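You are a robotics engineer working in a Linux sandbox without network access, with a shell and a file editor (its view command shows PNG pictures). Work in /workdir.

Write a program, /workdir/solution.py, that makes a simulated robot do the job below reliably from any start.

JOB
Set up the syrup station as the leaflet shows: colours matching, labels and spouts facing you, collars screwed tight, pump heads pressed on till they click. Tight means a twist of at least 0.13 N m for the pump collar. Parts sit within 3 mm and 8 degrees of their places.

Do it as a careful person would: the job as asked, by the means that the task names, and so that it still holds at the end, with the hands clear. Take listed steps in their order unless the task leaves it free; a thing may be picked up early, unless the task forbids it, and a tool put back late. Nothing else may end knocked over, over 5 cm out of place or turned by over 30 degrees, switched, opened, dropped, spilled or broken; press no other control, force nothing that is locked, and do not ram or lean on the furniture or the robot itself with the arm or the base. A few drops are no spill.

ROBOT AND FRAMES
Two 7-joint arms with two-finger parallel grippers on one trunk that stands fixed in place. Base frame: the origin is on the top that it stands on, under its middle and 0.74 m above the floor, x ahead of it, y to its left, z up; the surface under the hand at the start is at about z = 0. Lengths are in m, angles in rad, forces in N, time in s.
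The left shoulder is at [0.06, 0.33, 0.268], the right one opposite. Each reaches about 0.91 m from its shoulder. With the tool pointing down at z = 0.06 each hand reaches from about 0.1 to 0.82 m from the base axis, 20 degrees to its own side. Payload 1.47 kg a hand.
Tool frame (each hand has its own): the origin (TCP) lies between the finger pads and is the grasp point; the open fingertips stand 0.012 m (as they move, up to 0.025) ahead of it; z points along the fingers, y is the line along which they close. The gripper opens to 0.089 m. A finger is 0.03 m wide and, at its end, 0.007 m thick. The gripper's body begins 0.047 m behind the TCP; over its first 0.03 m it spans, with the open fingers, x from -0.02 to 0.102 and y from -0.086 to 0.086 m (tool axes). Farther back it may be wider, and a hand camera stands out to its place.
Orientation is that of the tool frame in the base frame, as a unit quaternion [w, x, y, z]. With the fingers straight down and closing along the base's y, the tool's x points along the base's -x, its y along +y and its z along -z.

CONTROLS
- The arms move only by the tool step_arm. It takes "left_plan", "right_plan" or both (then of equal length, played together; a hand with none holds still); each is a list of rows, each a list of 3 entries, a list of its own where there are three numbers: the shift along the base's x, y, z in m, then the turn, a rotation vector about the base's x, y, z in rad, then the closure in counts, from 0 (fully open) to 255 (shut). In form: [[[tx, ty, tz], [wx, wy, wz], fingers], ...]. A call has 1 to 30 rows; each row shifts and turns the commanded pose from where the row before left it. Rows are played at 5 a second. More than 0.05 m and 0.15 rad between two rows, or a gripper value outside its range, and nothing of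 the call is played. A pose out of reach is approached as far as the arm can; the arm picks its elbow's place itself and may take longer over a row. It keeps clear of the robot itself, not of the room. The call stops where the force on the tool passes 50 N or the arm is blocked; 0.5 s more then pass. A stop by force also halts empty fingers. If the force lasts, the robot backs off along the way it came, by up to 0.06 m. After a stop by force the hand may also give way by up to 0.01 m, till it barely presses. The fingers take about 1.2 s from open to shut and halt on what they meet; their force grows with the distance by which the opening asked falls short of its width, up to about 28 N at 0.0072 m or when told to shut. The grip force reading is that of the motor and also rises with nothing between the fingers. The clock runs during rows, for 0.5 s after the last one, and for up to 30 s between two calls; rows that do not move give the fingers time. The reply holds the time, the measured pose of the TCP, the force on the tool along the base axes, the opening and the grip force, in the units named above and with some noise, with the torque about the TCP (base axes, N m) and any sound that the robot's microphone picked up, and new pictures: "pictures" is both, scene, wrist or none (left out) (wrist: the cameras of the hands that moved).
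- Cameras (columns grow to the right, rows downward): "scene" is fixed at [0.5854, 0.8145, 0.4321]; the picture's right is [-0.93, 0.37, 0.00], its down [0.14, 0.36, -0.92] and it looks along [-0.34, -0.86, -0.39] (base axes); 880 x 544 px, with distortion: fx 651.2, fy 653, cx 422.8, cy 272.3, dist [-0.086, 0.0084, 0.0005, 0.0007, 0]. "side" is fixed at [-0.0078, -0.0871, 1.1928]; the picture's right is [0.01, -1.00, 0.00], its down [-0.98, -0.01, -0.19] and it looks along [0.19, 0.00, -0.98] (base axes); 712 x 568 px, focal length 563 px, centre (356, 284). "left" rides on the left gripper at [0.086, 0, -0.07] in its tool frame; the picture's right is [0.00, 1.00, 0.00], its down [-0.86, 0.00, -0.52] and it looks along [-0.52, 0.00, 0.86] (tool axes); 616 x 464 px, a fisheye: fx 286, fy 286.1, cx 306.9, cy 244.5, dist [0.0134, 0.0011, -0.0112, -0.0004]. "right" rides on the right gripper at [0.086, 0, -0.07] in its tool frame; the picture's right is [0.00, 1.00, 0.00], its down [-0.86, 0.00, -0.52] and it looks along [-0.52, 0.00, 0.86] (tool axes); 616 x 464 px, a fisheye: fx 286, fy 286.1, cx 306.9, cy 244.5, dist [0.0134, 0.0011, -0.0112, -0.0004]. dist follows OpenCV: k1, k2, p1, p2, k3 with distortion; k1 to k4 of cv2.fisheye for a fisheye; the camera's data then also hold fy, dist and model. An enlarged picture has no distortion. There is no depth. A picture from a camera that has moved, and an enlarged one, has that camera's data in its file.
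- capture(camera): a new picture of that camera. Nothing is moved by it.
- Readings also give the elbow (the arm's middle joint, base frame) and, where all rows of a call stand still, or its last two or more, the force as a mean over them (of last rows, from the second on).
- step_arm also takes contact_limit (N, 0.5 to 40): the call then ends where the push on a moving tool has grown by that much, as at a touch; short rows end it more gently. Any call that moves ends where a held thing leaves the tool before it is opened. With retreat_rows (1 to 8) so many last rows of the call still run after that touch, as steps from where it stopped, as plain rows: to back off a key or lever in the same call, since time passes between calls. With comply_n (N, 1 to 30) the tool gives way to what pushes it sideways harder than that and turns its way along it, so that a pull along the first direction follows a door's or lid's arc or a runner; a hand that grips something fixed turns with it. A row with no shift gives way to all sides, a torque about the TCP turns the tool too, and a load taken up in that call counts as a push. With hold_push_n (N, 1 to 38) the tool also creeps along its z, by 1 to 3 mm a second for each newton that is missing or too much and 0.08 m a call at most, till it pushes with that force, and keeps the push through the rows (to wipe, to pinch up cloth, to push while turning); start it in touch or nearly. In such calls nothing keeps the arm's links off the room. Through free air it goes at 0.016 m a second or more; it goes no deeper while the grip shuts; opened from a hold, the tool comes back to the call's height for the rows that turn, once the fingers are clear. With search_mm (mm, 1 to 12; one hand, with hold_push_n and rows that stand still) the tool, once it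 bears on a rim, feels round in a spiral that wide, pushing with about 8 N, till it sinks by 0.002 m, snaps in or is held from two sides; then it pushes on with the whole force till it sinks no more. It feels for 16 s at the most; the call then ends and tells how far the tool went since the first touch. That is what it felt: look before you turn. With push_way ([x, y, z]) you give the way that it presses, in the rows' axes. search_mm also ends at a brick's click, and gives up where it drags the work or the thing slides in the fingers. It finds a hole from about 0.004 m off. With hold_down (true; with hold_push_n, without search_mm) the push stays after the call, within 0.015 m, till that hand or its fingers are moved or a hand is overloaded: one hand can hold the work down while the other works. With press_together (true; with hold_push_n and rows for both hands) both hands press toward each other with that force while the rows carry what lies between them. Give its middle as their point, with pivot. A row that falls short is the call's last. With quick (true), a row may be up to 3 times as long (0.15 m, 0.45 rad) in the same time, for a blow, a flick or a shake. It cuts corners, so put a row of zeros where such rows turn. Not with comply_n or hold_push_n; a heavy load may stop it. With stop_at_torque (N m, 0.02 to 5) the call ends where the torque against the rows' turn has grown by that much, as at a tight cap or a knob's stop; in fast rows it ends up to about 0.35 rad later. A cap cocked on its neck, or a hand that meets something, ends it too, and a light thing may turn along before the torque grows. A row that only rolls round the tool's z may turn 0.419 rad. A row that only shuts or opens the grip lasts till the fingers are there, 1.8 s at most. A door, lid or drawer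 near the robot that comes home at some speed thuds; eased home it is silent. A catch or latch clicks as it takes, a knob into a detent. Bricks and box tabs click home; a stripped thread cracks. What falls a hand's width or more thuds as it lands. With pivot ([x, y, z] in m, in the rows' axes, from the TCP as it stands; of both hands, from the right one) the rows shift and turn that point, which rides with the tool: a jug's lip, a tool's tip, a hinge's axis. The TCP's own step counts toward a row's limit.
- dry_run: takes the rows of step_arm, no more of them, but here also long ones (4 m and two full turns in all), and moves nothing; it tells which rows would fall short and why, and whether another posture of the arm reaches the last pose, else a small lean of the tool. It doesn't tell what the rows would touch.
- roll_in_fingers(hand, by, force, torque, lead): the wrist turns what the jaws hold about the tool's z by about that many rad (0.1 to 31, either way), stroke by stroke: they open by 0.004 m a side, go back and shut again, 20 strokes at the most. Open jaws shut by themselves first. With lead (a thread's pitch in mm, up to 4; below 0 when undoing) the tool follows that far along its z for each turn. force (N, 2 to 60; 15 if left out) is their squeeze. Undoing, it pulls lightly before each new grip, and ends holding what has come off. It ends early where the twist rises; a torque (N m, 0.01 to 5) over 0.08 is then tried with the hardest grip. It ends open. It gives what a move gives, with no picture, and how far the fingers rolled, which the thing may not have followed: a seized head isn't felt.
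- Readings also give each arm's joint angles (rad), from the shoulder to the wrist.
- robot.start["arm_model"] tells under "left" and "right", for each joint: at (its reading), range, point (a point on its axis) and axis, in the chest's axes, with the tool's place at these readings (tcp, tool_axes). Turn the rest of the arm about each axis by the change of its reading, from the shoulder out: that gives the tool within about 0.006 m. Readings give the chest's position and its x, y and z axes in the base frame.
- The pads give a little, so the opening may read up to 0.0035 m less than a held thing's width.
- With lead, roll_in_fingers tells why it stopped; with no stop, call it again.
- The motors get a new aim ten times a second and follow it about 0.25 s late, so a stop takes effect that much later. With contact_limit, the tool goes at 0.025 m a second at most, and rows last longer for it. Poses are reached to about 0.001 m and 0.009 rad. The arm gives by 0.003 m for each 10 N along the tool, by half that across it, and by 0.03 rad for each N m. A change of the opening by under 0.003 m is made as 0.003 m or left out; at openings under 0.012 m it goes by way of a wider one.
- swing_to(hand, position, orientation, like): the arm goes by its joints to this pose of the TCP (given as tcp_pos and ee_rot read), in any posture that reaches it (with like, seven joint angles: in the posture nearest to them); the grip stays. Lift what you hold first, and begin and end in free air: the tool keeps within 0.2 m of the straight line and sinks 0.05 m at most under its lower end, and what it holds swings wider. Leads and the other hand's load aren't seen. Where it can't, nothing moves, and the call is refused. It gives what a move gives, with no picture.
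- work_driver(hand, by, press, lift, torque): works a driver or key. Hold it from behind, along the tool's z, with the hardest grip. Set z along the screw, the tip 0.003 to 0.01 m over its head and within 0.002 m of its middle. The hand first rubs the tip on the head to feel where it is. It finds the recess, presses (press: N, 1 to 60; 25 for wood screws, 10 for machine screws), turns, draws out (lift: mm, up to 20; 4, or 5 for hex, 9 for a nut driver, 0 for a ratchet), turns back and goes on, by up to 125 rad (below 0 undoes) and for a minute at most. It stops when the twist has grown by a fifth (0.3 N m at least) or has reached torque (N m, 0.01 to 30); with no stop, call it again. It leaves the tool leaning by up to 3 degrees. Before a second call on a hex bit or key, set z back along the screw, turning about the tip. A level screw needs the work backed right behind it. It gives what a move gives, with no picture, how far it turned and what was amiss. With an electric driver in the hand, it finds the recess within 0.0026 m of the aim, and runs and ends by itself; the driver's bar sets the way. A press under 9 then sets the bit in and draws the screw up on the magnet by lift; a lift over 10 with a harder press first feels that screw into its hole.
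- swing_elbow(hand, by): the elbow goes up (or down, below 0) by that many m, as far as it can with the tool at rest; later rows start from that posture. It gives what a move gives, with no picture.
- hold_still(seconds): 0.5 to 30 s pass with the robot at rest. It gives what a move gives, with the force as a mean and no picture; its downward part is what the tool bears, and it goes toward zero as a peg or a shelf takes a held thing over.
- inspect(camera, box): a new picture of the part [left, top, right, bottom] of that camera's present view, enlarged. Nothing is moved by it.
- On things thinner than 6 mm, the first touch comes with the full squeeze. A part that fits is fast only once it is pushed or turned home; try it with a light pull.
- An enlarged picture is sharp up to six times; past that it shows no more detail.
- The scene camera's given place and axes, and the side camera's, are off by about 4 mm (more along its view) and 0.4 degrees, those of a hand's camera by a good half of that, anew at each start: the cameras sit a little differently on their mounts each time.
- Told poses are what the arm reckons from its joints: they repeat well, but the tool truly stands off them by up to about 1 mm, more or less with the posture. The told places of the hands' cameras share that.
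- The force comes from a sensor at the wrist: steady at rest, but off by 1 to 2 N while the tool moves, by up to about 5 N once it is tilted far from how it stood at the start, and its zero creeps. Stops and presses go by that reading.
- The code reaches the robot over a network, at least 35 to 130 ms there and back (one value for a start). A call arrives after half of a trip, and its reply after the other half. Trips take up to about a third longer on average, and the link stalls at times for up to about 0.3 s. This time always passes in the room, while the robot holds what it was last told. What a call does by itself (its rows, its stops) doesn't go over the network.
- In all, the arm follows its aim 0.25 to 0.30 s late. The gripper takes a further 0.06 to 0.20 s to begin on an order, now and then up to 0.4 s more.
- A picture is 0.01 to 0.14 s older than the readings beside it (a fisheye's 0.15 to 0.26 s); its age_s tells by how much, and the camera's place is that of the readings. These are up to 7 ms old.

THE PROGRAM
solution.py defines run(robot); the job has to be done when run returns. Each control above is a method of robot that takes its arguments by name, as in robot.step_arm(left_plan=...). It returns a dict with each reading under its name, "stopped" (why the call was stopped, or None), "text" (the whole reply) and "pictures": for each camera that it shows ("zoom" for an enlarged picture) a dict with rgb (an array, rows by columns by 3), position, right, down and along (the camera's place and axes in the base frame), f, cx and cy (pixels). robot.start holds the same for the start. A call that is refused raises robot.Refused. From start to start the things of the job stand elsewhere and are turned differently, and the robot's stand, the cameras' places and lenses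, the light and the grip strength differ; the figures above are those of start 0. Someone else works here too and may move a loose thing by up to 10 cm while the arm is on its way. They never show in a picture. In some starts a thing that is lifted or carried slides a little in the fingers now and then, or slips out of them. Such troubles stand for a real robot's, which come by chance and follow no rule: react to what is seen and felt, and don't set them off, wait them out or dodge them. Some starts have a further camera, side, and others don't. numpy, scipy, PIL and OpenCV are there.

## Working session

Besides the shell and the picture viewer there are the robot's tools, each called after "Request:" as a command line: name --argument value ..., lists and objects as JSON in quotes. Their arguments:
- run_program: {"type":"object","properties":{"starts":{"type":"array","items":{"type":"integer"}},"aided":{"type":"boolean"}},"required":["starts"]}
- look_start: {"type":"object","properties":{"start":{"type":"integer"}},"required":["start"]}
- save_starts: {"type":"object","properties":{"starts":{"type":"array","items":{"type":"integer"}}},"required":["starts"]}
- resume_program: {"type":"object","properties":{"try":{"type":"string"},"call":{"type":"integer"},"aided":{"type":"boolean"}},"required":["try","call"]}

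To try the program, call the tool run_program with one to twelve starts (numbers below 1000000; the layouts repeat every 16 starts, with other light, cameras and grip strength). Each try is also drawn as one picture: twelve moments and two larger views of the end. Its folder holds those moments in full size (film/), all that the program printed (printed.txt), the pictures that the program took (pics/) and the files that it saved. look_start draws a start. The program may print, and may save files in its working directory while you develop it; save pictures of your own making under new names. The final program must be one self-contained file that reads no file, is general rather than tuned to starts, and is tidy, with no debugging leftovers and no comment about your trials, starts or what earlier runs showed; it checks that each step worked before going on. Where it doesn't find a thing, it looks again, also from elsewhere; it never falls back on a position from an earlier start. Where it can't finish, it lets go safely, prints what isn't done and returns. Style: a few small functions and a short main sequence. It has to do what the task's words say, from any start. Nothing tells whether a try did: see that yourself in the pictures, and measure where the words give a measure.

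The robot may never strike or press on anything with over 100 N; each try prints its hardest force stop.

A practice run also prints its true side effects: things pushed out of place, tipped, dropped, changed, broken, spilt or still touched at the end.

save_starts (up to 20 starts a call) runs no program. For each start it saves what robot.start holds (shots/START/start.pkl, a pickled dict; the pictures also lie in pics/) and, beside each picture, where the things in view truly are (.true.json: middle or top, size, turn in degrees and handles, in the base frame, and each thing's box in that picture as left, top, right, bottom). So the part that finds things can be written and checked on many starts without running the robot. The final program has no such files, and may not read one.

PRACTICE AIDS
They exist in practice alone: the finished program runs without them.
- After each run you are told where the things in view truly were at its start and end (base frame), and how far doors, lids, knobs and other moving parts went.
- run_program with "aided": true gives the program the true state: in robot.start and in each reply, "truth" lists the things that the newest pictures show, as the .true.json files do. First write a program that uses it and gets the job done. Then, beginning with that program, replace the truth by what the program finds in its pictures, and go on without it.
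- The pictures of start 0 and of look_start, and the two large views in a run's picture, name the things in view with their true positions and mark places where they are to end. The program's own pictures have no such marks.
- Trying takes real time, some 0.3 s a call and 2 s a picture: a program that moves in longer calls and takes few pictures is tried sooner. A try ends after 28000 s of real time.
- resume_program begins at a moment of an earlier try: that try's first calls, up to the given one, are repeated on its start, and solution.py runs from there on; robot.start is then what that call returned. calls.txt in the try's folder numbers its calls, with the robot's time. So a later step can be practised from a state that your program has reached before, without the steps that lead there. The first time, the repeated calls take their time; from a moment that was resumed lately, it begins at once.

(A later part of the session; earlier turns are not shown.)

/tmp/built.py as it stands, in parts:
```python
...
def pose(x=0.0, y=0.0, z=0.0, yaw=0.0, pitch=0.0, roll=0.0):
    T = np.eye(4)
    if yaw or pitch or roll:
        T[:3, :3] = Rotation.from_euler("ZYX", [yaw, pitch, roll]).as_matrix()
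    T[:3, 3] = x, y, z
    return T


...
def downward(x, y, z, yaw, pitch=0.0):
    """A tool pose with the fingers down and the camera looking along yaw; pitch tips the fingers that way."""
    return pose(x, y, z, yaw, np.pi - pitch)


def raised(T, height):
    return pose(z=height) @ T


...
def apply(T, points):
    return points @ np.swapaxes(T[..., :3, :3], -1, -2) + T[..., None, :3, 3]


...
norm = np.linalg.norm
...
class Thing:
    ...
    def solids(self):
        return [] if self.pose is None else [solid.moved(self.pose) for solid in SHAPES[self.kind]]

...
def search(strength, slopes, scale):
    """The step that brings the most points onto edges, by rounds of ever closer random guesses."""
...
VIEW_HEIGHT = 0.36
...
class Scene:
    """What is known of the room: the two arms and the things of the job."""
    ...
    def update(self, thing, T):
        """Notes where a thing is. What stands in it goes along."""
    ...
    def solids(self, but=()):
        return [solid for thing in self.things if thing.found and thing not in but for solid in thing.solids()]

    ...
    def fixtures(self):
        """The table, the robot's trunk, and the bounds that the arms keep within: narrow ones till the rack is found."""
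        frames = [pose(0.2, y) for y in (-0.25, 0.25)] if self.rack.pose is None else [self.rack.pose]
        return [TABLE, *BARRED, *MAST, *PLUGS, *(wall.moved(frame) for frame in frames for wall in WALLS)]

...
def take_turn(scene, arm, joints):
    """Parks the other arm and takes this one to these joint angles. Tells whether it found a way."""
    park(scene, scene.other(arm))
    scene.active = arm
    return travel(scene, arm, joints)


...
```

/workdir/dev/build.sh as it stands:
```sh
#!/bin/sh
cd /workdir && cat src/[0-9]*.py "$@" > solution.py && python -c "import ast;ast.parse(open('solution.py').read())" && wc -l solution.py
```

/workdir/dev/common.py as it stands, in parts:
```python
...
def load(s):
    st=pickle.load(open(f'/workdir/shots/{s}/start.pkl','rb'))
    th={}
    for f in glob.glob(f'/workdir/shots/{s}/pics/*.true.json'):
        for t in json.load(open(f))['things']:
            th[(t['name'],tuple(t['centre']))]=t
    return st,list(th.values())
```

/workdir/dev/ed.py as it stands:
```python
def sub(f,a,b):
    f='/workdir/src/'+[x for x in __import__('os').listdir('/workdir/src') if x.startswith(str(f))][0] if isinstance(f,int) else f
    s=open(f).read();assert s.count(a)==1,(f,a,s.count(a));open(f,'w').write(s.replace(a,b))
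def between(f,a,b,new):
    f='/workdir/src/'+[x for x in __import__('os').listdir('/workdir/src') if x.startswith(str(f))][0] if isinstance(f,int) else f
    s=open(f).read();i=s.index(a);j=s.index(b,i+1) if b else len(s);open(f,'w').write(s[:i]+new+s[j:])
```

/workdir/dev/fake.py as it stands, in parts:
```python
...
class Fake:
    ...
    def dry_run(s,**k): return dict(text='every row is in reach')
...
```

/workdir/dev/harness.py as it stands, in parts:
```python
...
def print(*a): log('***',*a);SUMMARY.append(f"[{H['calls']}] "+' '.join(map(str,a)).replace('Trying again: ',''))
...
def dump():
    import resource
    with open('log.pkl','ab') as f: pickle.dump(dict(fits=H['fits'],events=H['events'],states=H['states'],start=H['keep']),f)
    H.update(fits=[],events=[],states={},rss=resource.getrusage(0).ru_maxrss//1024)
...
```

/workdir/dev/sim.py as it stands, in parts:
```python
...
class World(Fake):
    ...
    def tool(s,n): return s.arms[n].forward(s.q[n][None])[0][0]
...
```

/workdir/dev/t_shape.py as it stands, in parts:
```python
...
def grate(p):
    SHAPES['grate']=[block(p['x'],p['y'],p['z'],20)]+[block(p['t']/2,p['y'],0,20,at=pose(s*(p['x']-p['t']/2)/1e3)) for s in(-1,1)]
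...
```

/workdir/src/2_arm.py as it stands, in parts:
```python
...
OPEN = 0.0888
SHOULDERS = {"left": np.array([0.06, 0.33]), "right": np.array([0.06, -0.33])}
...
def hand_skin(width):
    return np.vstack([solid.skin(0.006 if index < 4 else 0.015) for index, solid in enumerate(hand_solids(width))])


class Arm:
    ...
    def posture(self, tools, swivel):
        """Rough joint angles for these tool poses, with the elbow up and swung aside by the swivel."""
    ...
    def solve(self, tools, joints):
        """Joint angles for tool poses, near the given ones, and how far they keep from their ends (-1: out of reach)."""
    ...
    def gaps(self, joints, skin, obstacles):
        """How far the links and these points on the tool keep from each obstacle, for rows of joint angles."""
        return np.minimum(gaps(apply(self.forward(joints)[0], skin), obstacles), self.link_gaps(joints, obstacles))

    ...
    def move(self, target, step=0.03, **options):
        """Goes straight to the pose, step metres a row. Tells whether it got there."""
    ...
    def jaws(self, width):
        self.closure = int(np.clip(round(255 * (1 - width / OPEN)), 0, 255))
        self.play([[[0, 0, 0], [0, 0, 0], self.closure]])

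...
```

Request:
run_program --starts '[33,34,35,38,41,42,45,47]' --aided true

```text
start 33: the program ran to its end; ended at 1762 s after 949 calls; force stops 1, the hardest at 50 N; side effects: none; picture: runs/032_start33/film.png
truly, at the start (base frame, m): drip pan middle [0.519, 0.464, 0.008], turned -135.0 degrees; drip grate middle [0.35, 0.494, 0.01], turned -160.0 degrees; small grenadine bottle middle [0.53, 0.357, 0.061], turned 24.0 degrees; syrup pump middle [0.295, -0.023, 0.076], turned -133.0 degrees; small mint bottle middle [0.662, 0.24, 0.061], turned 69.0 degrees; syrup pump middle [0.244, -0.078, 0.076], turned -133.0 degrees; small lemon bottle middle [0.718, 0.367, 0.061], turned -122.0 degrees; syrup pump middle [0.192, -0.133, 0.076], turned -133.0 degrees; pump collar middle [0.209, 0.241, 0.009], turned -12.0 degrees; pump head middle [0.064, -0.138, 0.014], turned -60.0 degrees; pump collar middle [0.556, 0.142, 0.009], turned -148.0 degrees; pump head middle [0.133, -0.022, 0.024], turned -31.0 degrees; pump collar middle [0.063, 0.176, 0.009], turned 99.0 degrees; pump head middle [-0.02, 0.203, 0.014], turned -96.0 degrees; leaflet middle [0.574, -0.058, 0.133], turned -132.0 degrees; syrup rack middle [0.397, 0.168, 0.021], turned -135.0 degrees
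truly, at the end (base frame, m): drip pan middle [0.366, 0.198, 0.018], turned -135.0 degrees; drip grate middle [0.366, 0.198, 0.024], turned -135.0 degrees; small grenadine bottle middle [0.486, 0.205, 0.071], turned -135.0 degrees; syrup pump middle [0.486, 0.205, 0.107], turned -95.0 degrees; small mint bottle middle [0.422, 0.143, 0.071], turned -135.0 degrees; syrup pump middle [0.423, 0.143, 0.107], turned -74.0 degrees; small lemon bottle middle [0.36, 0.081, 0.071], turned -134.0 degrees; syrup pump middle [0.36, 0.081, 0.107], turned -147.0 degrees; pump collar middle [0.486, 0.205, 0.129], turned 135.0 degrees; pump head middle [0.47, 0.22, 0.173], turned -134.0 degrees; pump collar middle [0.422, 0.143, 0.129], turned 150.0 degrees; pump head middle [0.408, 0.16, 0.173], turned -139.0 degrees; pump collar middle [0.36, 0.081, 0.129], turned 15.0 degrees; pump head middle [-0.016, 0.25, 0.009], turned -156.0 degrees
[384] The pump has slipped out of the jaws. | [531] The collar has slipped out of the jaws. | [747] The green head has slipped out of the jaws. | [774] The yellow head has slipped out of the jaws. | [890] the right hand can't get down to the yellow head | [902] the left hand can't get down to the yellow head | [917] the right hand was stopped on its way down | [945] there is no room to handle the yellow head | [945] Stopped: the yellow head won't go into its place | [949] Not done: yellow head

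start 34: the program ran to its end; ended at 1341 s after 732 calls; force stops 0; side effects: none; picture: runs/032_start34/film.png
truly, at the start (base frame, m): drip pan middle [0.226, 0.255, 0.008], turned -177.0 degrees; drip grate middle [0.186, 0.043, 0.01], turned -101.0 degrees; small grenadine bottle middle [0.355, 0.112, 0.061], turned -78.0 degrees; syrup pump middle [0.223, -0.459, 0.076], turned -87.0 degrees; small mint bottle middle [0.052, -0.183, 0.061], turned 174.0 degrees; syrup pump middle [0.226, -0.534, 0.076], turned -87.0 degrees; small lemon bottle middle [0.482, 0.066, 0.061], turned -15.0 degrees; syrup pump middle [0.23, -0.609, 0.076], turned -87.0 degrees; pump collar middle [0.142, -0.282, 0.009], turned -95.0 degrees; pump head middle [0.301, -0.614, 0.014], turned 9.0 degrees; pump collar middle [0.436, -0.443, 0.009], turned -11.0 degrees; pump head middle [0.089, -0.493, 0.024], turned 8.0 degrees; pump collar middle [0.19, -0.13, 0.009], turned 55.0 degrees; pump head middle [0.332, -0.463, 0.014], turned -170.0 degrees; leaflet middle [0.593, -0.209, 0.133], turned -92.0 degrees; syrup rack middle [0.312, -0.25, 0.021], turned -90.0 degrees
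truly, at the end (base frame, m): drip pan middle [0.268, -0.249, 0.018], turned 90.0 degrees; drip grate middle [0.269, -0.249, 0.024], turned -90.0 degrees; small grenadine bottle middle [0.347, -0.162, 0.071], turned -88.0 degrees; syrup pump middle [0.347, -0.162, 0.107], turned -32.0 degrees; small mint bottle middle [0.346, -0.25, 0.071], turned -90.0 degrees; syrup pump middle [0.347, -0.25, 0.108], turned 0.0 degrees; small lemon bottle middle [0.347, -0.338, 0.071], turned -89.0 degrees; syrup pump middle [0.347, -0.338, 0.107], turned 119.0 degrees; pump collar middle [0.142, -0.282, 0.009], turned -95.0 degrees; pump head middle [0.301, -0.614, 0.014], turned 9.0 degrees; pump collar middle [0.347, -0.162, 0.129], turned -27.0 degrees; pump head middle [0.089, -0.493, 0.024], turned 8.0 degrees; pump collar middle [0.347, -0.338, 0.129], turned -11.0 degrees; pump head middle [0.332, -0.463, 0.014], turned -170.0 degrees
[102] the pan has slid between the jaws | [413] The pump has slipped out of the jaws. | [480] The collar has slipped out of the jaws. | [504] the left hand was stopped on its way down | [718] the left hand can't get down to the collar | [728] the right hand can't get down to the collar | [728] there is no room to handle the collar | [728] Stopped: the collar won't go into its place | [732] Not done: collar, red head, green head, yellow head

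start 35: the program ran to its end; ended at 2864 s after 1282 calls; force stops 1, the hardest at 50 N; side effects: none; picture: runs/032_start35/film.png
truly, at the start (base frame, m): drip pan middle [0.193, 0.282, 0.008], turned -91.0 degrees; drip grate middle [0.3, 0.341, 0.01], turned -100.0 degrees; small grenadine bottle middle [0.416, 0.273, 0.061], turned 19.0 degrees; syrup pump middle [0.356, -0.214, 0.076], turned -92.0 degrees; small mint bottle middle [0.039, 0.106, 0.061], turned -15.0 degrees; syrup pump middle [0.353, -0.289, 0.076], turned -92.0 degrees; small lemon bottle middle [0.549, 0.407, 0.061], turned 117.0 degrees; syrup pump middle [0.35, -0.364, 0.076], turned -92.0 degrees; pump collar middle [0.138, 0.015, 0.009], turned 52.0 degrees; pump head middle [0.362, -0.461, 0.014], turned -58.0 degrees; pump collar middle [0.432, -0.187, 0.009], turned 36.0 degrees; pump head middle [0.244, -0.262, 0.024], turned -78.0 degrees; pump collar middle [0.172, 0.095, 0.009], turned 30.0 degrees; pump head middle [0.464, 0.078, 0.014], turned 148.0 degrees; syrup rack middle [0.312, 0.0, 0.021], turned -90.0 degrees; pump stand middle [0.287, -0.286, 0.05], turned -92.0 degrees
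truly, at the end (base frame, m): drip pan middle [0.269, -0.001, 0.018], turned 90.0 degrees; drip grate middle [0.269, -0.002, 0.024], turned 91.0 degrees; small grenadine bottle middle [0.347, 0.088, 0.071], turned -88.0 degrees; syrup pump middle [0.347, 0.089, 0.107], turned -59.0 degrees; small mint bottle middle [0.347, 0.001, 0.071], turned -90.0 degrees; syrup pump middle [0.347, 0.001, 0.107], turned -31.0 degrees; small lemon bottle middle [0.347, -0.088, 0.071], turned -89.0 degrees; syrup pump middle [0.347, -0.088, 0.107], turned -60.0 degrees; pump collar middle [0.347, 0.001, 0.129], turned 13.0 degrees; pump head middle [0.325, 0.089, 0.173], turned -91.0 degrees; pump collar middle [0.347, 0.088, 0.129], turned 58.0 degrees; pump head middle [0.31, -0.176, 0.015], turned -102.0 degrees; pump collar middle [0.347, -0.088, 0.129], turned -10.0 degrees; pump head middle [0.186, 0.112, 0.009], turned -19.0 degrees
[104] the pan is not where it was | [115] the right hand can't get down to the pan | [596] The collar has slipped out of the jaws. | [753] The red head has slipped out of the jaws. | [781] The green head has slipped out of the jaws. | [804] The yellow head has slipped out of the jaws. | [1240] there is no room to handle the green head | [1262] there is no room to turn the yellow head over | [1262] Stopped: the yellow head won't go into its place | [1279] Not done: green head, yellow head

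start 38: the program ran to its end; ended at 122 s after 90 calls; force stops 0; side effects: none; picture: runs/032_start38/film.png
truly, at the start (base frame, m): drip pan middle [0.099, 0.547, 0.008], turned -163.0 degrees; drip grate middle [0.281, 0.561, 0.01], turned -87.0 degrees; small grenadine bottle middle [0.41, 0.466, 0.061], turned 68.0 degrees; syrup pump middle [0.323, 0.024, 0.076], turned -90.0 degrees; small mint bottle middle [0.298, 0.764, 0.061], turned 75.0 degrees; syrup pump middle [0.324, -0.051, 0.076], turned -90.0 degrees; small lemon bottle middle [0.399, 0.681, 0.061], turned -85.0 degrees; syrup pump middle [0.324, -0.126, 0.076], turned -90.0 degrees; pump collar middle [0.152, 0.201, 0.009], turned -126.0 degrees; pump head middle [0.185, -0.213, 0.014], turned -72.0 degrees; pump collar middle [0.17, 0.377, 0.009], turned -66.0 degrees; pump head middle [0.063, 0.091, 0.014], turned -177.0 degrees; pump collar middle [0.386, -0.026, 0.009], turned -120.0 degrees; pump head middle [0.143, 0.097, 0.014], turned 138.0 degrees; leaflet middle [0.585, 0.138, 0.133], turned -79.0 degrees; pump stand middle [0.258, -0.051, 0.05], turned -90.0 degrees
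truly, at the end (base frame, m): drip pan middle [0.105, 0.54, 0.008], turned -161.0 degrees; drip grate middle [0.281, 0.561, 0.01], turned -87.0 degrees; small grenadine bottle middle [0.41, 0.466, 0.061], turned 68.0 degrees; syrup pump middle [0.323, 0.024, 0.076], turned -90.0 degrees; small mint bottle middle [0.298, 0.764, 0.061], turned 75.0 degrees; syrup pump middle [0.324, -0.051, 0.076], turned -90.0 degrees; small lemon bottle middle [0.399, 0.681, 0.061], turned -85.0 degrees; syrup pump middle [0.324, -0.126, 0.076], turned -90.0 degrees; pump collar middle [0.152, 0.201, 0.009], turned -126.0 degrees; pump head middle [0.185, -0.213, 0.014], turned -72.0 degrees; pump collar middle [0.17, 0.377, 0.009], turned -66.0 degrees; pump head middle [0.063, 0.091, 0.014], turned -177.0 degrees; pump collar middle [0.386, -0.026, 0.009], turned -120.0 degrees; pump head middle [0.143, 0.097, 0.014], turned 138.0 degrees; syrup rack middle [0.312, 0.25, 0.021], turned -90.0 degrees
or T in spots(scene, view, thing, rest) if not area or gap(T[:3, 3], area) < 0][:4]
                         ~~~~~^^^^^^^^^^^^^^^^^^^^^^^^^^
  File "solution.py", line 538, in spots
    table[..., 2] = scene.ground(thing, table)
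                    ~~~~~~~~~~~~^^^^^^^^^^^^^^
  File "solution.py", line 727, in ground
    supports = self.stand.solids()[:2] + self.rack.solids() + self.grate.solids()[:self.grate.placed]
                                                              ~~~~~~~~~~~~~~~~~~~^^^^^^^^^^^^^^^^^^^^
TypeError: slice indices must be integers or None or have an __index__ method

start 41: the program ran to its end; ended at 2230 s after 1242 calls; force stops 0; side effects: none; picture: runs/032_start41/film.png
truly, at the start (base frame, m): drip pan middle [0.087, 0.517, 0.008], turned -52.0 degrees; drip grate middle [0.424, 0.584, 0.01], turned 66.0 degrees; small grenadine bottle middle [0.274, 0.453, 0.061], turned 0.0 degrees; syrup pump middle [0.318, 0.0, 0.076], turned -90.0 degrees; small mint bottle middle [0.449, 0.354, 0.061], turned 72.0 degrees; syrup pump middle [0.318, -0.075, 0.076], turned -90.0 degrees; small lemon bottle middle [0.28, 0.694, 0.061], turned 43.0 degrees; syrup pump middle [0.317, -0.15, 0.076], turned -90.0 degrees; pump collar middle [0.082, 0.157, 0.009], turned -92.0 degrees; pump head middle [0.236, 0.005, 0.024], turned -6.0 degrees; pump collar middle [0.155, 0.084, 0.009], turned 30.0 degrees; pump head middle [0.395, -0.064, 0.014], turned -129.0 degrees; pump collar middle [0.081, 0.084, 0.009], turned -178.0 degrees; pump head middle [0.172, 0.253, 0.014], turned -11.0 degrees; pump stand middle [0.252, -0.075, 0.05], turned -90.0 degrees; syrup rack middle [0.312, 0.25, 0.021], turned -90.0 degrees
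truly, at the end (base frame, m): drip pan middle [0.269, 0.252, 0.018], turned 90.0 degrees; drip grate middle [0.269, 0.253, 0.024], turned 90.0 degrees; small grenadine bottle middle [0.347, 0.338, 0.071], turned -90.0 degrees; syrup pump middle [0.348, 0.338, 0.107], turned -31.0 degrees; small mint bottle middle [0.347, 0.25, 0.071], turned -90.0 degrees; syrup pump middle [0.347, 0.249, 0.107], turned -30.0 degrees; small lemon bottle middle [0.348, 0.161, 0.071], turned -90.0 degrees; syrup pump middle [0.347, 0.162, 0.107], turned -61.0 degrees; pump collar middle [0.347, 0.338, 0.129], turned -56.0 degrees; pump head middle [0.325, 0.338, 0.173], turned -90.0 degrees; pump collar middle [0.348, 0.161, 0.129], turned 25.0 degrees; pump head middle [0.325, 0.25, 0.173], turned -91.0 degrees; pump collar middle [0.347, 0.25, 0.129], turned -137.0 degrees; pump head middle [0.325, 0.163, 0.174], turned -91.0 degrees
[145] the grate is not where it was | [276] The green bottle has slipped out of the jaws. | [611] The collar has slipped out of the jaws. | [806] The red head has slipped out of the jaws. | [829] The green head has slipped out of the jaws. | [859] The yellow head has slipped out of the jaws. | [1129] there is no room to turn the yellow head over | [1242] The syrup station is set up.

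start 42: the program ran to its end; ended at 143 s after 75 calls; force stops 0; side effects: none; picture: runs/032_start42/film.png
truly, at the start (base frame, m): drip pan middle [0.081, 0.518, 0.008], turned -96.0 degrees; drip grate middle [0.211, 0.444, 0.01], turned -80.0 degrees; small grenadine bottle middle [0.343, 0.369, 0.061], turned -71.0 degrees; syrup pump middle [0.276, -0.075, 0.076], turned -82.0 degrees; small mint bottle middle [0.444, 0.494, 0.061], turned -5.0 degrees; syrup pump middle [0.287, -0.149, 0.076], turned -82.0 degrees; small lemon bottle middle [0.465, 0.296, 0.061], turned -75.0 degrees; syrup pump middle [0.297, -0.223, 0.076], turned -82.0 degrees; pump collar middle [0.16, 0.222, 0.009], turned -96.0 degrees; pump head middle [0.144, 0.052, 0.014], turned 92.0 degrees; pump collar middle [0.096, 0.225, 0.009], turned 68.0 degrees; pump head middle [0.148, -0.24, 0.024], turned -18.0 degrees; pump collar middle [0.129, 0.123, 0.009], turned 71.0 degrees; pump head middle [0.435, -0.087, 0.014], turned -138.0 degrees; syrup rack middle [0.312, 0.15, 0.021], turned -90.0 degrees; leaflet middle [0.62, 0.162, 0.133], turned -91.0 degrees
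truly, at the end (base frame, m): drip pan middle [0.081, 0.518, 0.008], turned -96.0 degrees; drip grate middle [0.211, 0.444, 0.01], turned -80.0 degrees; small grenadine bottle middle [0.343, 0.369, 0.061], turned -71.0 degrees; syrup pump middle [0.276, -0.075, 0.076], turned -82.0 degrees; small mint bottle middle [0.444, 0.494, 0.061], turned -5.0 degrees; syrup pump middle [0.287, -0.149, 0.076], turned -82.0 degrees; small lemon bottle middle [0.465, 0.296, 0.061], turned -75.0 degrees; syrup pump middle [0.297, -0.223, 0.076], turned -82.0 degrees; pump collar middle [0.16, 0.222, 0.009], turned -96.0 degrees; pump head middle [0.144, 0.052, 0.014], turned 92.0 degrees; pump collar middle [0.096, 0.225, 0.009], turned 68.0 degrees; pump head middle [0.148, -0.24, 0.024], turned -18.0 degrees; pump collar middle [0.129, 0.123, 0.009], turned 71.0 degrees; pump head middle [0.435, -0.087, 0.014], turned -138.0 degrees
[72] there is no room to handle the pan | [72] Stopped: the pan won't go into its place | [75] Not done: pan, grate, red bottle, green bottle, yellow bottle, pump, pump, pump, collar, collar, collar, red head, green head, yellow head

start 45: the program ran to its end; ended at 2545 s after 1346 calls; force stops 0; side effects: none; picture: runs/032_start45/film.png
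truly, at the start (base frame, m): drip pan middle [0.201, 0.566, 0.008], turned -88.0 degrees; drip grate middle [0.278, 0.57, 0.01], turned -90.0 degrees; small grenadine bottle middle [0.353, 0.476, 0.061], turned -86.0 degrees; syrup pump middle [0.335, 0.031, 0.076], turned -98.0 degrees; small mint bottle middle [0.446, 0.394, 0.061], turned 180.0 degrees; syrup pump middle [0.325, -0.044, 0.076], turned -98.0 degrees; small lemon bottle middle [0.479, 0.605, 0.061], turned 24.0 degrees; syrup pump middle [0.314, -0.118, 0.076], turned -98.0 degrees; pump collar middle [0.093, 0.418, 0.009], turned -151.0 degrees; pump head middle [0.292, -0.245, 0.014], turned -91.0 degrees; pump collar middle [0.183, 0.167, 0.009], turned 18.0 degrees; pump head middle [0.082, 0.244, 0.014], turned -103.0 degrees; pump collar middle [0.076, 0.069, 0.009], turned -23.0 degrees; pump head middle [0.039, 0.139, 0.014], turned -89.0 degrees; pump stand middle [0.26, -0.034, 0.05], turned -98.0 degrees; leaflet middle [0.61, 0.305, 0.133], turned -88.0 degrees
truly, at the end (base frame, m): drip pan middle [0.27, 0.252, 0.018], turned 90.0 degrees; drip grate middle [0.269, 0.253, 0.024], turned 90.0 degrees; small grenadine bottle middle [0.349, 0.338, 0.071], turned -90.0 degrees; syrup pump middle [0.349, 0.338, 0.107], turned -57.0 degrees; small mint bottle middle [0.348, 0.25, 0.071], turned -88.0 degrees; syrup pump middle [0.348, 0.25, 0.107], turned -59.0 degrees; small lemon bottle middle [0.347, 0.162, 0.071], turned -90.0 degrees; syrup pump middle [0.347, 0.162, 0.107], turned -61.0 degrees; pump collar middle [0.349, 0.338, 0.129], turned 172.0 degrees; pump head middle [0.326, 0.338, 0.173], turned -91.0 degrees; pump collar middle [0.347, 0.162, 0.129], turned -122.0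 degrees; pump head middle [0.075, 0.228, 0.01], turned -19.0 degrees; pump collar middle [0.348, 0.25, 0.129], turned 34.0 degrees; pump head middle [0.325, 0.162, 0.173], turned -91.0 degrees
d out of the jaws. | [512] the jaws missed the collar | [604] The collar has slipped out of the jaws. | [622] no longer in its place: collar | [767] The red head has slipped out of the jaws. | [792] the right hand was stopped on its way down | [1024] The yellow head has slipped out of the jaws. | [1270] the right hand can't get down to the green head | [970] there is no room to turn the yellow head over | [1283] the left hand can't get down to the green head | [1341] there is no room to handle the green head | [1341] Stopped: the green head won't go into its place | [1346] Not done: green head

start 47: the program ran to its end; ended at 171 s after 114 calls; force stops 0; side effects: none; picture: runs/032_start47/film.png
truly, at the start (base frame, m): drip pan middle [0.198, 0.482, 0.008], turned -90.0 degrees; drip grate middle [0.278, 0.477, 0.01], turned -86.0 degrees; small grenadine bottle middle [0.471, 0.295, 0.061], turned -8.0 degrees; syrup pump middle [0.323, -0.065, 0.076], turned -90.0 degrees; small mint bottle middle [0.093, 0.189, 0.061], turned -69.0 degrees; syrup pump middle [0.323, -0.14, 0.076], turned -90.0 degrees; small lemon bottle middle [0.379, 0.444, 0.061], turned -158.0 degrees; syrup pump middle [0.323, -0.215, 0.076], turned -90.0 degrees; pump collar middle [0.169, 0.135, 0.009], turned 157.0 degrees; pump head middle [0.32, -0.345, 0.014], turned -24.0 degrees; pump collar middle [0.089, 0.45, 0.009], turned -93.0 degrees; pump head middle [0.104, -0.185, 0.014], turned 51.0 degrees; pump collar middle [0.46, -0.093, 0.009], turned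 -137.0 degrees; pump head middle [0.226, -0.218, 0.024], turned -87.0 degrees; pump stand middle [0.258, -0.14, 0.05], turned -90.0 degrees; syrup rack middle [0.312, 0.15, 0.021], turned -90.0 degrees
truly, at the end (base frame, m): drip pan middle [0.174, 0.488, 0.008], turned -80.0 degrees; drip grate middle [0.278, 0.477, 0.01], turned -86.0 degrees; small grenadine bottle middle [0.471, 0.295, 0.061], turned -8.0 degrees; syrup pump middle [0.323, -0.065, 0.076], turned -90.0 degrees; small mint bottle middle [0.093, 0.189, 0.061], turned -69.0 degrees; syrup pump middle [0.323, -0.14, 0.076], turned -90.0 degrees; small lemon bottle middle [0.379, 0.444, 0.061], turned -158.0 degrees; syrup pump middle [0.323, -0.215, 0.076], turned -90.0 degrees; pump collar middle [0.169, 0.135, 0.009], turned 157.0 degrees; pump head middle [0.32, -0.345, 0.014], turned -24.0 degrees; pump collar middle [0.089, 0.45, 0.009], turned -93.0 degrees; pump head middle [0.104, -0.185, 0.014], turned 51.0 degrees; pump collar middle [0.46, -0.093, 0.009], turned -137.0 degrees; pump head middle [0.226, -0.218, 0.024], turned -87.0 degrees
or T in spots(scene, view, thing, rest) if not area or gap(T[:3, 3], area) < 0][:4]
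                         ~~~~~^^^^^^^^^^^^^^^^^^^^^^^^^^
  File "solution.py", line 538, in spots
    table[..., 2] = scene.ground(thing, table)
                    ~~~~~~~~~~~~^^^^^^^^^^^^^^
  File "solution.py", line 727, in ground
    supports = self.stand.solids()[:2] + self.rack.solids() + self.grate.solids()[:self.grate.placed]
                                                              ~~~~~~~~~~~~~~~~~~~^^^^^^^^^^^^^^^^^^^^
TypeError: slice indices must be integers or None or have an __index__ method
```

```bash
. /workdir/dev/env; cd /workdir; dev/lg 032_start42 30 80 | uniq | head -30; echo; dev/lg 032_start34 455 730 | grep -v "go_over collar NONE\|no room\|load collar" | cut -c1-210 | head -70
```

```text
[30 51s] choose_view -> left [260.3 180.4 359.9] yaw -45
[34 56s] choose_view -> left [380. 180.7 360.5] yaw -180
[38 57s] scan locate l stand ok 0.55 at [ 224. -154.2 0. ] moved [3.4 2.4 0. ] no truth
[40 64s] choose_view -> left [259.8 180.1 360.2] yaw 45
[43 66s] calibrate -> left share 0.85 mount [-0.9 0.2 -6.4] [ 0.8 -0.5 -1.1] rack err [-0.9 -0.6 0. ] -0.0deg 
[43 66s] ==== advance pan 7 cpu 8 rss None
[46 67s] look_for locate l red bottle ok 0.57 at [343.1 369.3 0. ] moved [-3.7 -3.1 0. ] err [0.1 0.3 0. ] 1.3deg 
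[47 67s] look_for locate l grate ok 0.70 at [210.3 444.4 0. ] moved [ 0.6 -14.2 0. ] err [-0.7 0.4 0. ] -0.3deg 
[48 67s] look_for locate l pan ok 0.90 at [ 78.8 493.9 0. ] moved [-1. 0.1 0. ] err [ -2.2 -24.1 0. ] -0.4deg !!
[49 67s] look_for locate l red head ok 0.89 at [119.8 50.3 0. ] moved [ 0.1 -0.3 0. ] err [-1.7 -0.9 0. ] -0.2deg 
[50 67s] look_for locate l yellow head ok 0.87 at [ 448.8 -105.7 0. ] moved [0.1 0.6 0. ] err [-1.3 -1.9 0. ] 0.4deg 
[51 67s] look_for locate l collar ok 0.84 at [158.3 221.5 0. ] moved [ 0.4 -0.1 0. ] err [-1.7 -0.5 0. ] 
[52 67s] look_for locate l collar ok 0.91 at [127.2 122.1 0. ] moved [0.6 0.1 0. ] err [-1.8 -0.9 0. ] 
[53 67s] look_for locate l collar ok 0.91 at [ 93.9 224.4 0. ] moved [0.5 0.3 0. ] err [-2.1 -0.6 0. ] 
[55 86s] choose_view -> left [259.9 541.1 360.2] yaw 90
[58 87s] scan locate l red bottle ok 0.87 at [344.3 367.9 0. ] moved [ 1.2 -1.4 0. ] err [ 1.3 -1.1 0. ] 0.8deg 
[59 87s] look_for locate l green bottle ok 0.75 at [445.5 493.1 0. ] moved [-0.1 0.1 0. ] err [ 1.5 -0.9 0. ] -2.9deg 
[60 87s] scan locate l grate ok 0.85 at [211.6 443.7 0. ] moved [ 1.3 -0.6 0. ] err [ 0.6 -0.3 0. ] 0.0deg 
[64 100s] choose_view -> left [380.2 -60.6 359.7] yaw 180
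[67 101s] scan locate l stand ok 0.76 at [ 219.7 -158.3 0. ] moved [-4.3 -4.1 0. ] err [-2.3 -0.3 0. ] 0.1deg 
[68 101s] look_for locate l yellow bottle ok 0.73 at [465. 296.9 0. ] moved [ 0.4 -0.8 0. ] err [0. 0.9 0. ] -0.5deg 
[69 101s] look_for locate l green head ok 0.61 at [ 152.8 -219.9 10. ] moved [-2.7 -2.1 0. ] err [-2.2 -1.3 0. ] -0.4deg 
[72 101s] go_over pan NONE
[72 101s] *** Trying again: there is no room to handle the pan
[72 101s] ==== advance pan 7 cpu 46 rss 210
[72 101s] go_over pan NONE
[72 101s] *** Trying again: there is no room to handle the pan
[72 101s] ==== advance pan 7 cpu 57 rss 210
[72 101s] go_over pan NONE
[72 101s] *** Trying again: there is no room to handle the pan

[457 705s] in row 2 (right hand): touch [([-0.4, -0.4, 1.1])] 
[457 705s] seat -> tool-target [1.1 0.5 0.6] force [-0.4 -0.4 1.1]
[463 712s] check locate r pump ok 0.79 at [ 346.3 -338.5 132. ] moved [1.1 0.3 0. ] err [-0.7 0.5 0. ] 
[463 712s] ==== advance pump 10 cpu 75 rss 214
[463 712s] ==== advance collar 14 cpu 75 rss 214
[463 712s] go_over collar r c0.0 pitch0 sw0.0 sh0 at [ 434.6 -444.1 27.2]
[473 728s] reach locate r collar ok 0.99 at [ 434.6 -441.8 0. ] moved [0. 2.2 0. ] err [-1.4 1.2 0. ] 
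[477 734s] grip -> width 35.2
[477 734s] DROP collar from 132
[479 738s] step_arm stopped: None heard: thud [([ 0.2, -0.4, 0.4])] 
[480 740s] *** The collar has slipped out of the jaws.
[483 743s] ==== advance collar 15 cpu 77 rss 214
[486 745s] look_for locate r collar ok 0.80 at [ 357.2 -407.7 17. ] moved [ 0.3 -0.5 0. ] no truth
[486 745s] go_over collar l c3.3 pitch23 sw0.0 sh0 at [ 147.4 -276.3 31.2]
[494 769s] SWING off by 0.18
[503 783s] reach locate l collar ok 0.94 at [ 139.8 -283.5 0. ] moved [-2.3 -4.1 0. ] no truth
[504 784s] step_arm stopped: None [([ 0.6, 1. , -1. ])] time: 784.4
[504 784s] *** Trying again: the left hand was stopped on its way down
[506 788s] ==== advance collar 16 cpu 84 rss 214
[506 788s] go_over collar l c0.8 pitch14 sw0.0 sh0 at [ 184.5 -131.4 30.2]
[516 819s] reach locate l collar ok 0.89 at [ 188.6 -129.4 0. ] moved [0.3 3. 0. ] no truth
[520 825s] grip -> width 35.2
[522 829s] ==== advance collar 16 cpu 103 rss 214
[522 829s] go_over collar l c0.0 pitch14 sw0.0 sh0 at [ 345.3 -334.7 157.2]
[532 835s] line_up locate l pump ok 0.82 at [ 347. -337.9 132. ] moved [0.7 0.5 0. ] no truth
[535 844s] in row 26 (left hand): touch [([ 0.2, 0.5, -0.8])] 
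[536 846s] PUSH 7 None [([ 347.4, -333.9, 155.9])] ["left joints allow a turn about the tool's z of: [3.142, -3.491]"] [([0.8, 0.9, 2.2])]
[536 846s] seat -> tool-target [ 1.6 -0. 0.2] force [0.8 0.9 2.2]
[542 851s] check locate l collar ok 0.72 at [ 347.9 -337. 127. ] moved [0.9 0.9 0. ] no truth
[542 851s] ==== advance collar 16 cpu 104 rss 214
[542 851s] go_over collar r c0.3 pitch0 sw0.0 sh0 at [ 347.9 -337. 154.2]
[555 873s] review locate r collar ok 0.83 at [ 357. -408.1 17. ] moved [-0.2 -0.4 0. ] no truth
[559 877s] reach locate r collar ok 0.87 at [ 346.6 -337.8 127. ] moved [-1.3 -0.7 0. ] no truth
[563 934s] PUSH None None [] ['fingers rolled: 12.305', 'strokes: 6', 'stopped: the twist at the wrist rose to the torque asked for'] []
[563 934s] roll_in_fingers stopped: the twist at the wrist rose to the torque asked for [] 
[566 942s] ==== advance collar 14 cpu 106 rss 214
[566 942s] go_over collar r c2.0 pitch14 sw0.0 sh0 at [ 357. -412. 31.7]
[576 959s] reach locate r collar ok 0.72 at [ 357.7 -407.4 17. ] moved [0.7 0.8 0. ] no truth
[580 965s] grip -> width 35.6
[582 968s] ==== advance collar 14 cpu 108 rss 214
[595 991s] grip -> width 35.6
[598 1000s] ==== advance collar 14 cpu 109 rss 214
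[601 1001s] go_over collar l c0.0 pitch0 sw0.0 sh0 at [ 346.5 -164. 153.5]
[603 1007s] SWING off by 0.29
[615 1017s] line_up locate l pump ok 0.77 at [ 346.9 -162.7 132. ] moved [0.3 1. 0. ] err [-0.1 1.3 0. ] 
[618 1026s] in row 25 (left hand): touch [([0.4, 0.3, 0. ])] 
[619 1028s] PUSH 7 None [([ 347.4, -163.2, 159.8])] ["left joints allow a turn about the tool's z of: [3.665, -3.665]"] [([0. , 0.8, 6.6])]
[620 1032s] PUSH 7 4 [([ 346.1, -160.2, 154.7])] ["left joints allow a turn about the tool's z of: [3.665, -3.665]", 'the left tool went since the first touch: [-0.0013, 
[620 1032s] in row 1 (left hand): it sank and bears again, or is held from two sides [([ 1.2, -0.2, 0.4])] 
[620 1032s] seat -> tool-target [-0.1 2.2 1.6] force [ 1.2 -0.2 0.4]
[626 1037s] check locate l collar ok 0.79 at [ 346.1 -160.2 127. ] moved [-0.8 2.5 0. ] err [-0.9 1.8 0. ] 
[626 1037s] ==== advance collar 14 cpu 110 rss 214
[626 1037s] go_over collar r c0.0 pitch0 sw0.0 sh0 at [ 346.1 -160.2 154.2]
[632 1053s] SWING off by 0.34
[641 1063s] reach locate r collar ok 0.89 at [ 345.1 -162.6 127. ] moved [-1. -2.4 0. ] err [-1.9 -0.6 0. ] 
[645 1120s] PUSH None None [] ['fingers rolled: 12.2', 'strokes: 6', 'stopped: the twist at the wrist rose to the torque asked for'] []
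[645 1120s] roll_in_fingers stopped: the twist at the wrist rose to the torque asked for [] 
[648 1128s] ==== advance collar 15 cpu 111 rss 214
[648 1128s] go_over collar l c1.6 pitch32 sw0.0 sh5 at [ 147.5 -279. 54.2]
[651 1137s] SWING off by 0.19
[658 1152s] dry_run stopped: None [] left hand would fall short: row 6, 7, 8 (row 6: the arm would meet the robot's body; short by 0.019 m and 0.0 rad; no clear posture r
[658 1152s] *** Trying again: the left hand can't get down to the collar
[658 1152s] ==== advance collar 15 cpu 114 rss 214
[658 1152s] go_over collar r c2.7 pitch32 sw0.0 sh5 at [ 147.5 -279. 54.2]
[668 1173s] dry_run stopped: None [] right hand would fall short: row 6, 7, 8 (row 6: the arm would meet the robot's body; short by 0.021 m and 0.0 rad; no clear posture 
[668 1173s] *** Trying again: the right hand can't get down to the collar
[668 1173s] ==== advance collar 15 cpu 117 rss 214
[668 1173s] go_over collar l c3.1 pitch32 sw0.0 sh5 at [ 147.5 -279. 54.2]
[678 1194s] dry_run stopped: None [] left hand would fall short: row 6 (row 6: the arm would meet the robot's body; short by 0.019 m and 0.0 rad; no clear posture reaches
[678 1194s] *** Trying again: the left hand can't get down to the collar
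```

```bash
. /workdir/dev/env; cd /workdir; python - <<'E'
import sys;sys.path.insert(0,'/workdir/dev')
from ed import *
sub(5,"self.grate.solids()[:self.grate.placed]","(self.grate.solids() if self.grate.placed else [])")
E
cat > /tmp/exp.py <<'E'

def run(robot):
    import re,pickle
    OUT=[]
    S=Scene(robot)
    for a in S.arms: a.move(raised(a.tool,max(VIEW_HEIGHT-a.tool[2,3],0)))
    S.update(S.rack,pose(0.312,0.25))
    def goto(T):
        for arm in S.arms[::-1]:
            for sw in (0,.5,-.5):
                j,s=arm.solve(T[None],arm.posture(T[None],sw))
                ok=s[0]>0.25 and arm.gaps(j,hand_skin(OPEN)[::3],S.fixtures()+S.parked[arm]).min()>0.02
                if ok and take_turn(S,arm,j[0]): return arm
    def dry(arm,ang,off,p,z,w,sign=1):
        a=np.radians(ang);at=lambda r,z:downward(0.06+r*np.cos(a),0.33+r*np.sin(a),z,a+np.pi*(sign>0)+np.radians(off),p*sign)
        r0=0.15 if off or p<.3 else 0.13
        c=int(np.clip(round(255*(1-w/OPEN)),0,255));rows=[]
        for A,B,n in ((arm.aim,at(r0+.02,.2),2),(at(r0+.02,.2),at(r0,z),2),(at(r0,z),at(r0-.052,z),26)):
            sh=(B[:3,3]-A[:3,3])/n;sp=Rotation.from_matrix(B[:3,:3]@A[:3,:3].T).as_rotvec()/n
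            rows+=[[sh.tolist(),sp.tolist(),c]]*n
        t=robot.dry_run(**{arm.side+'_plan':rows})['text']
        m=re.search(r"\(row (\d+): (.*?); short by ([\d.]+) m",t)
        row=int(m.group(1)) if m else 31
        OUT.append(dict(arm=arm.side,ang=ang,off=off,p=p*sign,z=z,w=w,row=row,why=m and m.group(2),short=m and float(m.group(3)),T=at(r0-.002*(row-4.5),z),width=arm.width))
    for ang in (-150,-120,-90,-65,-45,-20,0,30,45,70,110,135):
        a=np.radians(ang)
        arm=goto(downward(0.06+.2*np.cos(a),0.33+.2*np.sin(a),0.27,a+np.pi,0.5))
        if not arm: continue
        arm.jaws(0)
        for z in (0.032,0.045,0.06,0.075,0.1,0.13): dry(arm,ang,0,0.55,z,0)
        if ang in(-65,-20):
            for w in (0,0.03,0.054,0.078):
                arm.jaws(w)
                for off,p in ((0,.4),(0,.7),(20,.55),(40,.55),(60,.55),(90,0),(0,0),(45,0)):
                    for z in (0.032,0.06): dry(arm,ang,off,p,z,w)
        pickle.dump(OUT,open('probe.pkl','wb'))
E
dev/build.sh /tmp/exp.py
```

```text
1733 solution.py
```

Request:
run_program --starts '[13]' --aided true

```text
start 13: the program ran to its end; ended at 109 s after 248 calls; force stops 0; side effects: none; picture: runs/033_start13/film.png
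truly, at the start (base frame, m): drip pan middle [0.2, 0.566, 0.008], turned -88.0 degrees; drip grate middle [0.277, 0.57, 0.01], turned -90.0 degrees; small grenadine bottle middle [0.353, 0.476, 0.061], turned -86.0 degrees; syrup pump middle [0.335, 0.031, 0.076], turned -98.0 degrees; small mint bottle middle [0.446, 0.394, 0.061], turned 180.0 degrees; syrup pump middle [0.325, -0.043, 0.076], turned -98.0 degrees; small lemon bottle middle [0.479, 0.605, 0.061], turned 24.0 degrees; syrup pump middle [0.314, -0.118, 0.076], turned -98.0 degrees; pump collar middle [0.093, 0.418, 0.009], turned -151.0 degrees; pump head middle [0.292, -0.245, 0.014], turned -91.0 degrees; pump collar middle [0.183, 0.167, 0.009], turned 18.0 degrees; pump head middle [0.082, 0.244, 0.014], turned -103.0 degrees; pump collar middle [0.076, 0.069, 0.009], turned -23.0 degrees; pump head middle [0.039, 0.139, 0.014], turned -89.0 degrees; pump stand middle [0.26, -0.034, 0.05], turned -98.0 degrees; syrup rack middle [0.312, 0.25, 0.021], turned -90.0 degrees
truly, at the end (base frame, m): drip pan middle [0.2, 0.566, 0.008], turned -88.0 degrees; drip grate middle [0.277, 0.57, 0.01], turned -90.0 degrees; small grenadine bottle middle [0.353, 0.476, 0.061], turned -86.0 degrees; syrup pump middle [0.335, 0.031, 0.076], turned -98.0 degrees; small mint bottle middle [0.446, 0.394, 0.061], turned 180.0 degrees; syrup pump middle [0.325, -0.043, 0.076], turned -98.0 degrees; small lemon bottle middle [0.479, 0.605, 0.061], turned 24.0 degrees; syrup pump middle [0.314, -0.118, 0.076], turned -98.0 degrees; pump collar middle [0.093, 0.418, 0.009], turned -151.0 degrees; pump head middle [0.292, -0.245, 0.014], turned -91.0 degrees; pump collar middle [0.183, 0.167, 0.009], turned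 18.0 degrees; pump head middle [0.082, 0.244, 0.014], turned -103.0 degrees; pump collar middle [0.076, 0.069, 0.009], turned -23.0 degrees; pump head middle [0.039, 0.139, 0.014], turned -89.0 degrees
```

```bash
. /workdir/dev/env; cd /workdir; cat > /tmp/a.py <<'E'
import sys;sys.path.insert(0,'dev')
from logs import *
O=pickle.load(open('runs/033_start13/probe.pkl','rb'));last=None
for o in O:
    P=apply(o['T'],hand_skin(o['w']));R=norm(P[:,:2]-SHOULDERS['left'],axis=1);i=R.argmin()
    key=(o['ang'],o['w'],o['arm'][0])
    if key!=last: print('\n',key,end=' ')
    last=key
    print(f"{o['off']}/{o['p']}:"+('ok' if o['row']>30 else 'early' if o['row']<6 else f"r{R[i]*1e3:.0f}z{P[i,2]*1e3:.0f}{'' if 'body' in o['why'] else '*'}"),end=' ')
E
python /tmp/a.py
```

```text
 (-150, 0, 'l') 0/0.55:r79z19 0/0.55:r87z32 0/0.55:r87z47 0/0.55:r87z62 0/0.55:r87z87 0/0.55:ok 
 (-90, 0, 'l') 0/0.55:r53z19 0/0.55:r63z32 0/0.55:r63z47 0/0.55:r63z62 0/0.55:r63z87 0/0.55:ok 
 (-65, 0, 'r') 0/0.55:r61z19 0/0.55:r69z32 0/0.55:r69z47 0/0.55:r69z62 0/0.55:r69z87 0/0.55:ok 0/0.4:r61z15 0/0.4:r69z43 0/0.7:r61z23 0/0.7:r69z51 20/0.55:ok 20/0.55:ok 40/0.55:ok 40/0.55:ok 60/0.55:r69z85 60/0.55:ok 90/0:r66z107 90/0:r58z135* 0/0:r55z167* 0/0:r55z195* 45/0:r65z167* 45/0:r63z195* 
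 (-65, 0.03, 'r') 0/0.4:r64z15 0/0.4:r73z43 0/0.7:r64z23 0/0.7:r73z51 20/0.55:ok 20/0.55:r71z47 40/0.55:ok 40/0.55:r69z47 60/0.55:r75z85 60/0.55:r67z113 90/0:r69z108 90/0:r60z136 0/0:r55z167* 0/0:r55z195* 45/0:r65z167* 45/0:r63z195* 
 (-65, 0.054, 'r') 0/0.4:r64z136 0/0.4:r70z164 0/0.7:r69z25 0/0.7:r75z53 20/0.55:ok 20/0.55:r75z49 40/0.55:r66z21 40/0.55:r72z49 60/0.55:r68z32 60/0.55:r70z60 90/0:r71z110 90/0:r61z138 0/0:r55z167* 0/0:r55z195* 45/0:r69z167 45/0:r63z195* 
 (-65, 0.078, 'r') 0/0.4:r60z136 0/0.4:r64z164 0/0.7:r75z30 0/0.7:r78z58 20/0.55:ok 20/0.55:r76z55 40/0.55:r69z27 40/0.55:r75z55 60/0.55:r71z37 60/0.55:r71z65 90/0:early 90/0:r61z145 0/0:r55z167* 0/0:r55z195* 45/0:r70z167 45/0:r67z195 
 (-45, 0, 'r') 0/0.55:r65z19 0/0.55:r75z32 0/0.55:r75z47 0/0.55:r75z62 0/0.55:r75z87 0/0.55:ok 
 (-20, 0, 'r') 0/0.55:r71z19 0/0.55:r79z32 0/0.55:r81z47 0/0.55:r81z62 0/0.55:r81z87 0/0.55:ok 0/0.4:r73z15 0/0.4:r81z43 0/0.7:r71z23 0/0.7:r81z51 20/0.55:r72z19 20/0.55:r80z47 40/0.55:early 40/0.55:early 60/0.55:early 60/0.55:early 90/0:r76z107 90/0:r64z135 0/0:r63z120 0/0:r63z148 45/0:r74z167 45/0:r63z195 
 (-20, 0.03, 'r') 0/0.4:r73z15 0/0.4:r81z43 0/0.7:r73z23 0/0.7:r81z51 20/0.55:r73z19 20/0.55:r82z47 40/0.55:early 40/0.55:early 60/0.55:early 60/0.55:early 90/0:r82z108 90/0:r68z136 0/0:r63z120 0/0:r63z148 45/0:r74z167 45/0:r63z195 
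 (-20, 0.054, 'r') 0/0.4:r72z136 0/0.4:r78z164 0/0.7:r77z25 0/0.7:r82z53 20/0.55:r75z21 20/0.55:r82z49 40/0.55:early 40/0.55:early 60/0.55:early 60/0.55:early 90/0:early 90/0:r69z138 0/0:r63z120 0/0:r63z148 45/0:r74z167 45/0:r69z195 
 (-20, 0.078, 'r') 0/0.4:r66z136 0/0.4:r72z164 0/0.7:r80z30 0/0.7:r82z58 20/0.55:r78z27 20/0.55:r83z55 40/0.55:early 40/0.55:early 60/0.55:early 60/0.55:early 90/0:early 90/0:early 0/0:r63z120 0/0:r63z148 45/0:r76z167 45/0:r74z195 
 (0, 0, 'l') 0/0.55:r73z19 0/0.55:r81z32 0/0.55:r81z47 0/0.55:r81z62 0/0.55:r81z87 0/0.55:ok 
 (30, 0, 'l') 0/0.55:r69z19 0/0.55:r77z32 0/0.55:r79z47 0/0.55:r79z62 0/0.55:r79z87 0/0.55:ok 
 (45, 0, 'l') 0/0.55:r67z19 0/0.55:r75z32 0/0.55:r75z47 0/0.55:r75z62 0/0.55:r75z87 0/0.55:ok 
 (70, 0, 'l') 0/0.55:r61z19 0/0.55:r69z32 0/0.55:r69z47 0/0.55:r69z62 0/0.55:r69z87 0/0.55:ok 
 (110, 0, 'l') 0/0.55:r61z19 0/0.55:r69z32 0/0.55:r69z47 0/0.55:r69z62 0/0.55:r69z87 0/0.55:ok 
 (135, 0, 'l') 0/0.55:r71z19 0/0.55:r79z32 0/0.55:r81z47 0/0.55:r81z62 0/0.55:r81z87 0/0.55:ok 
```

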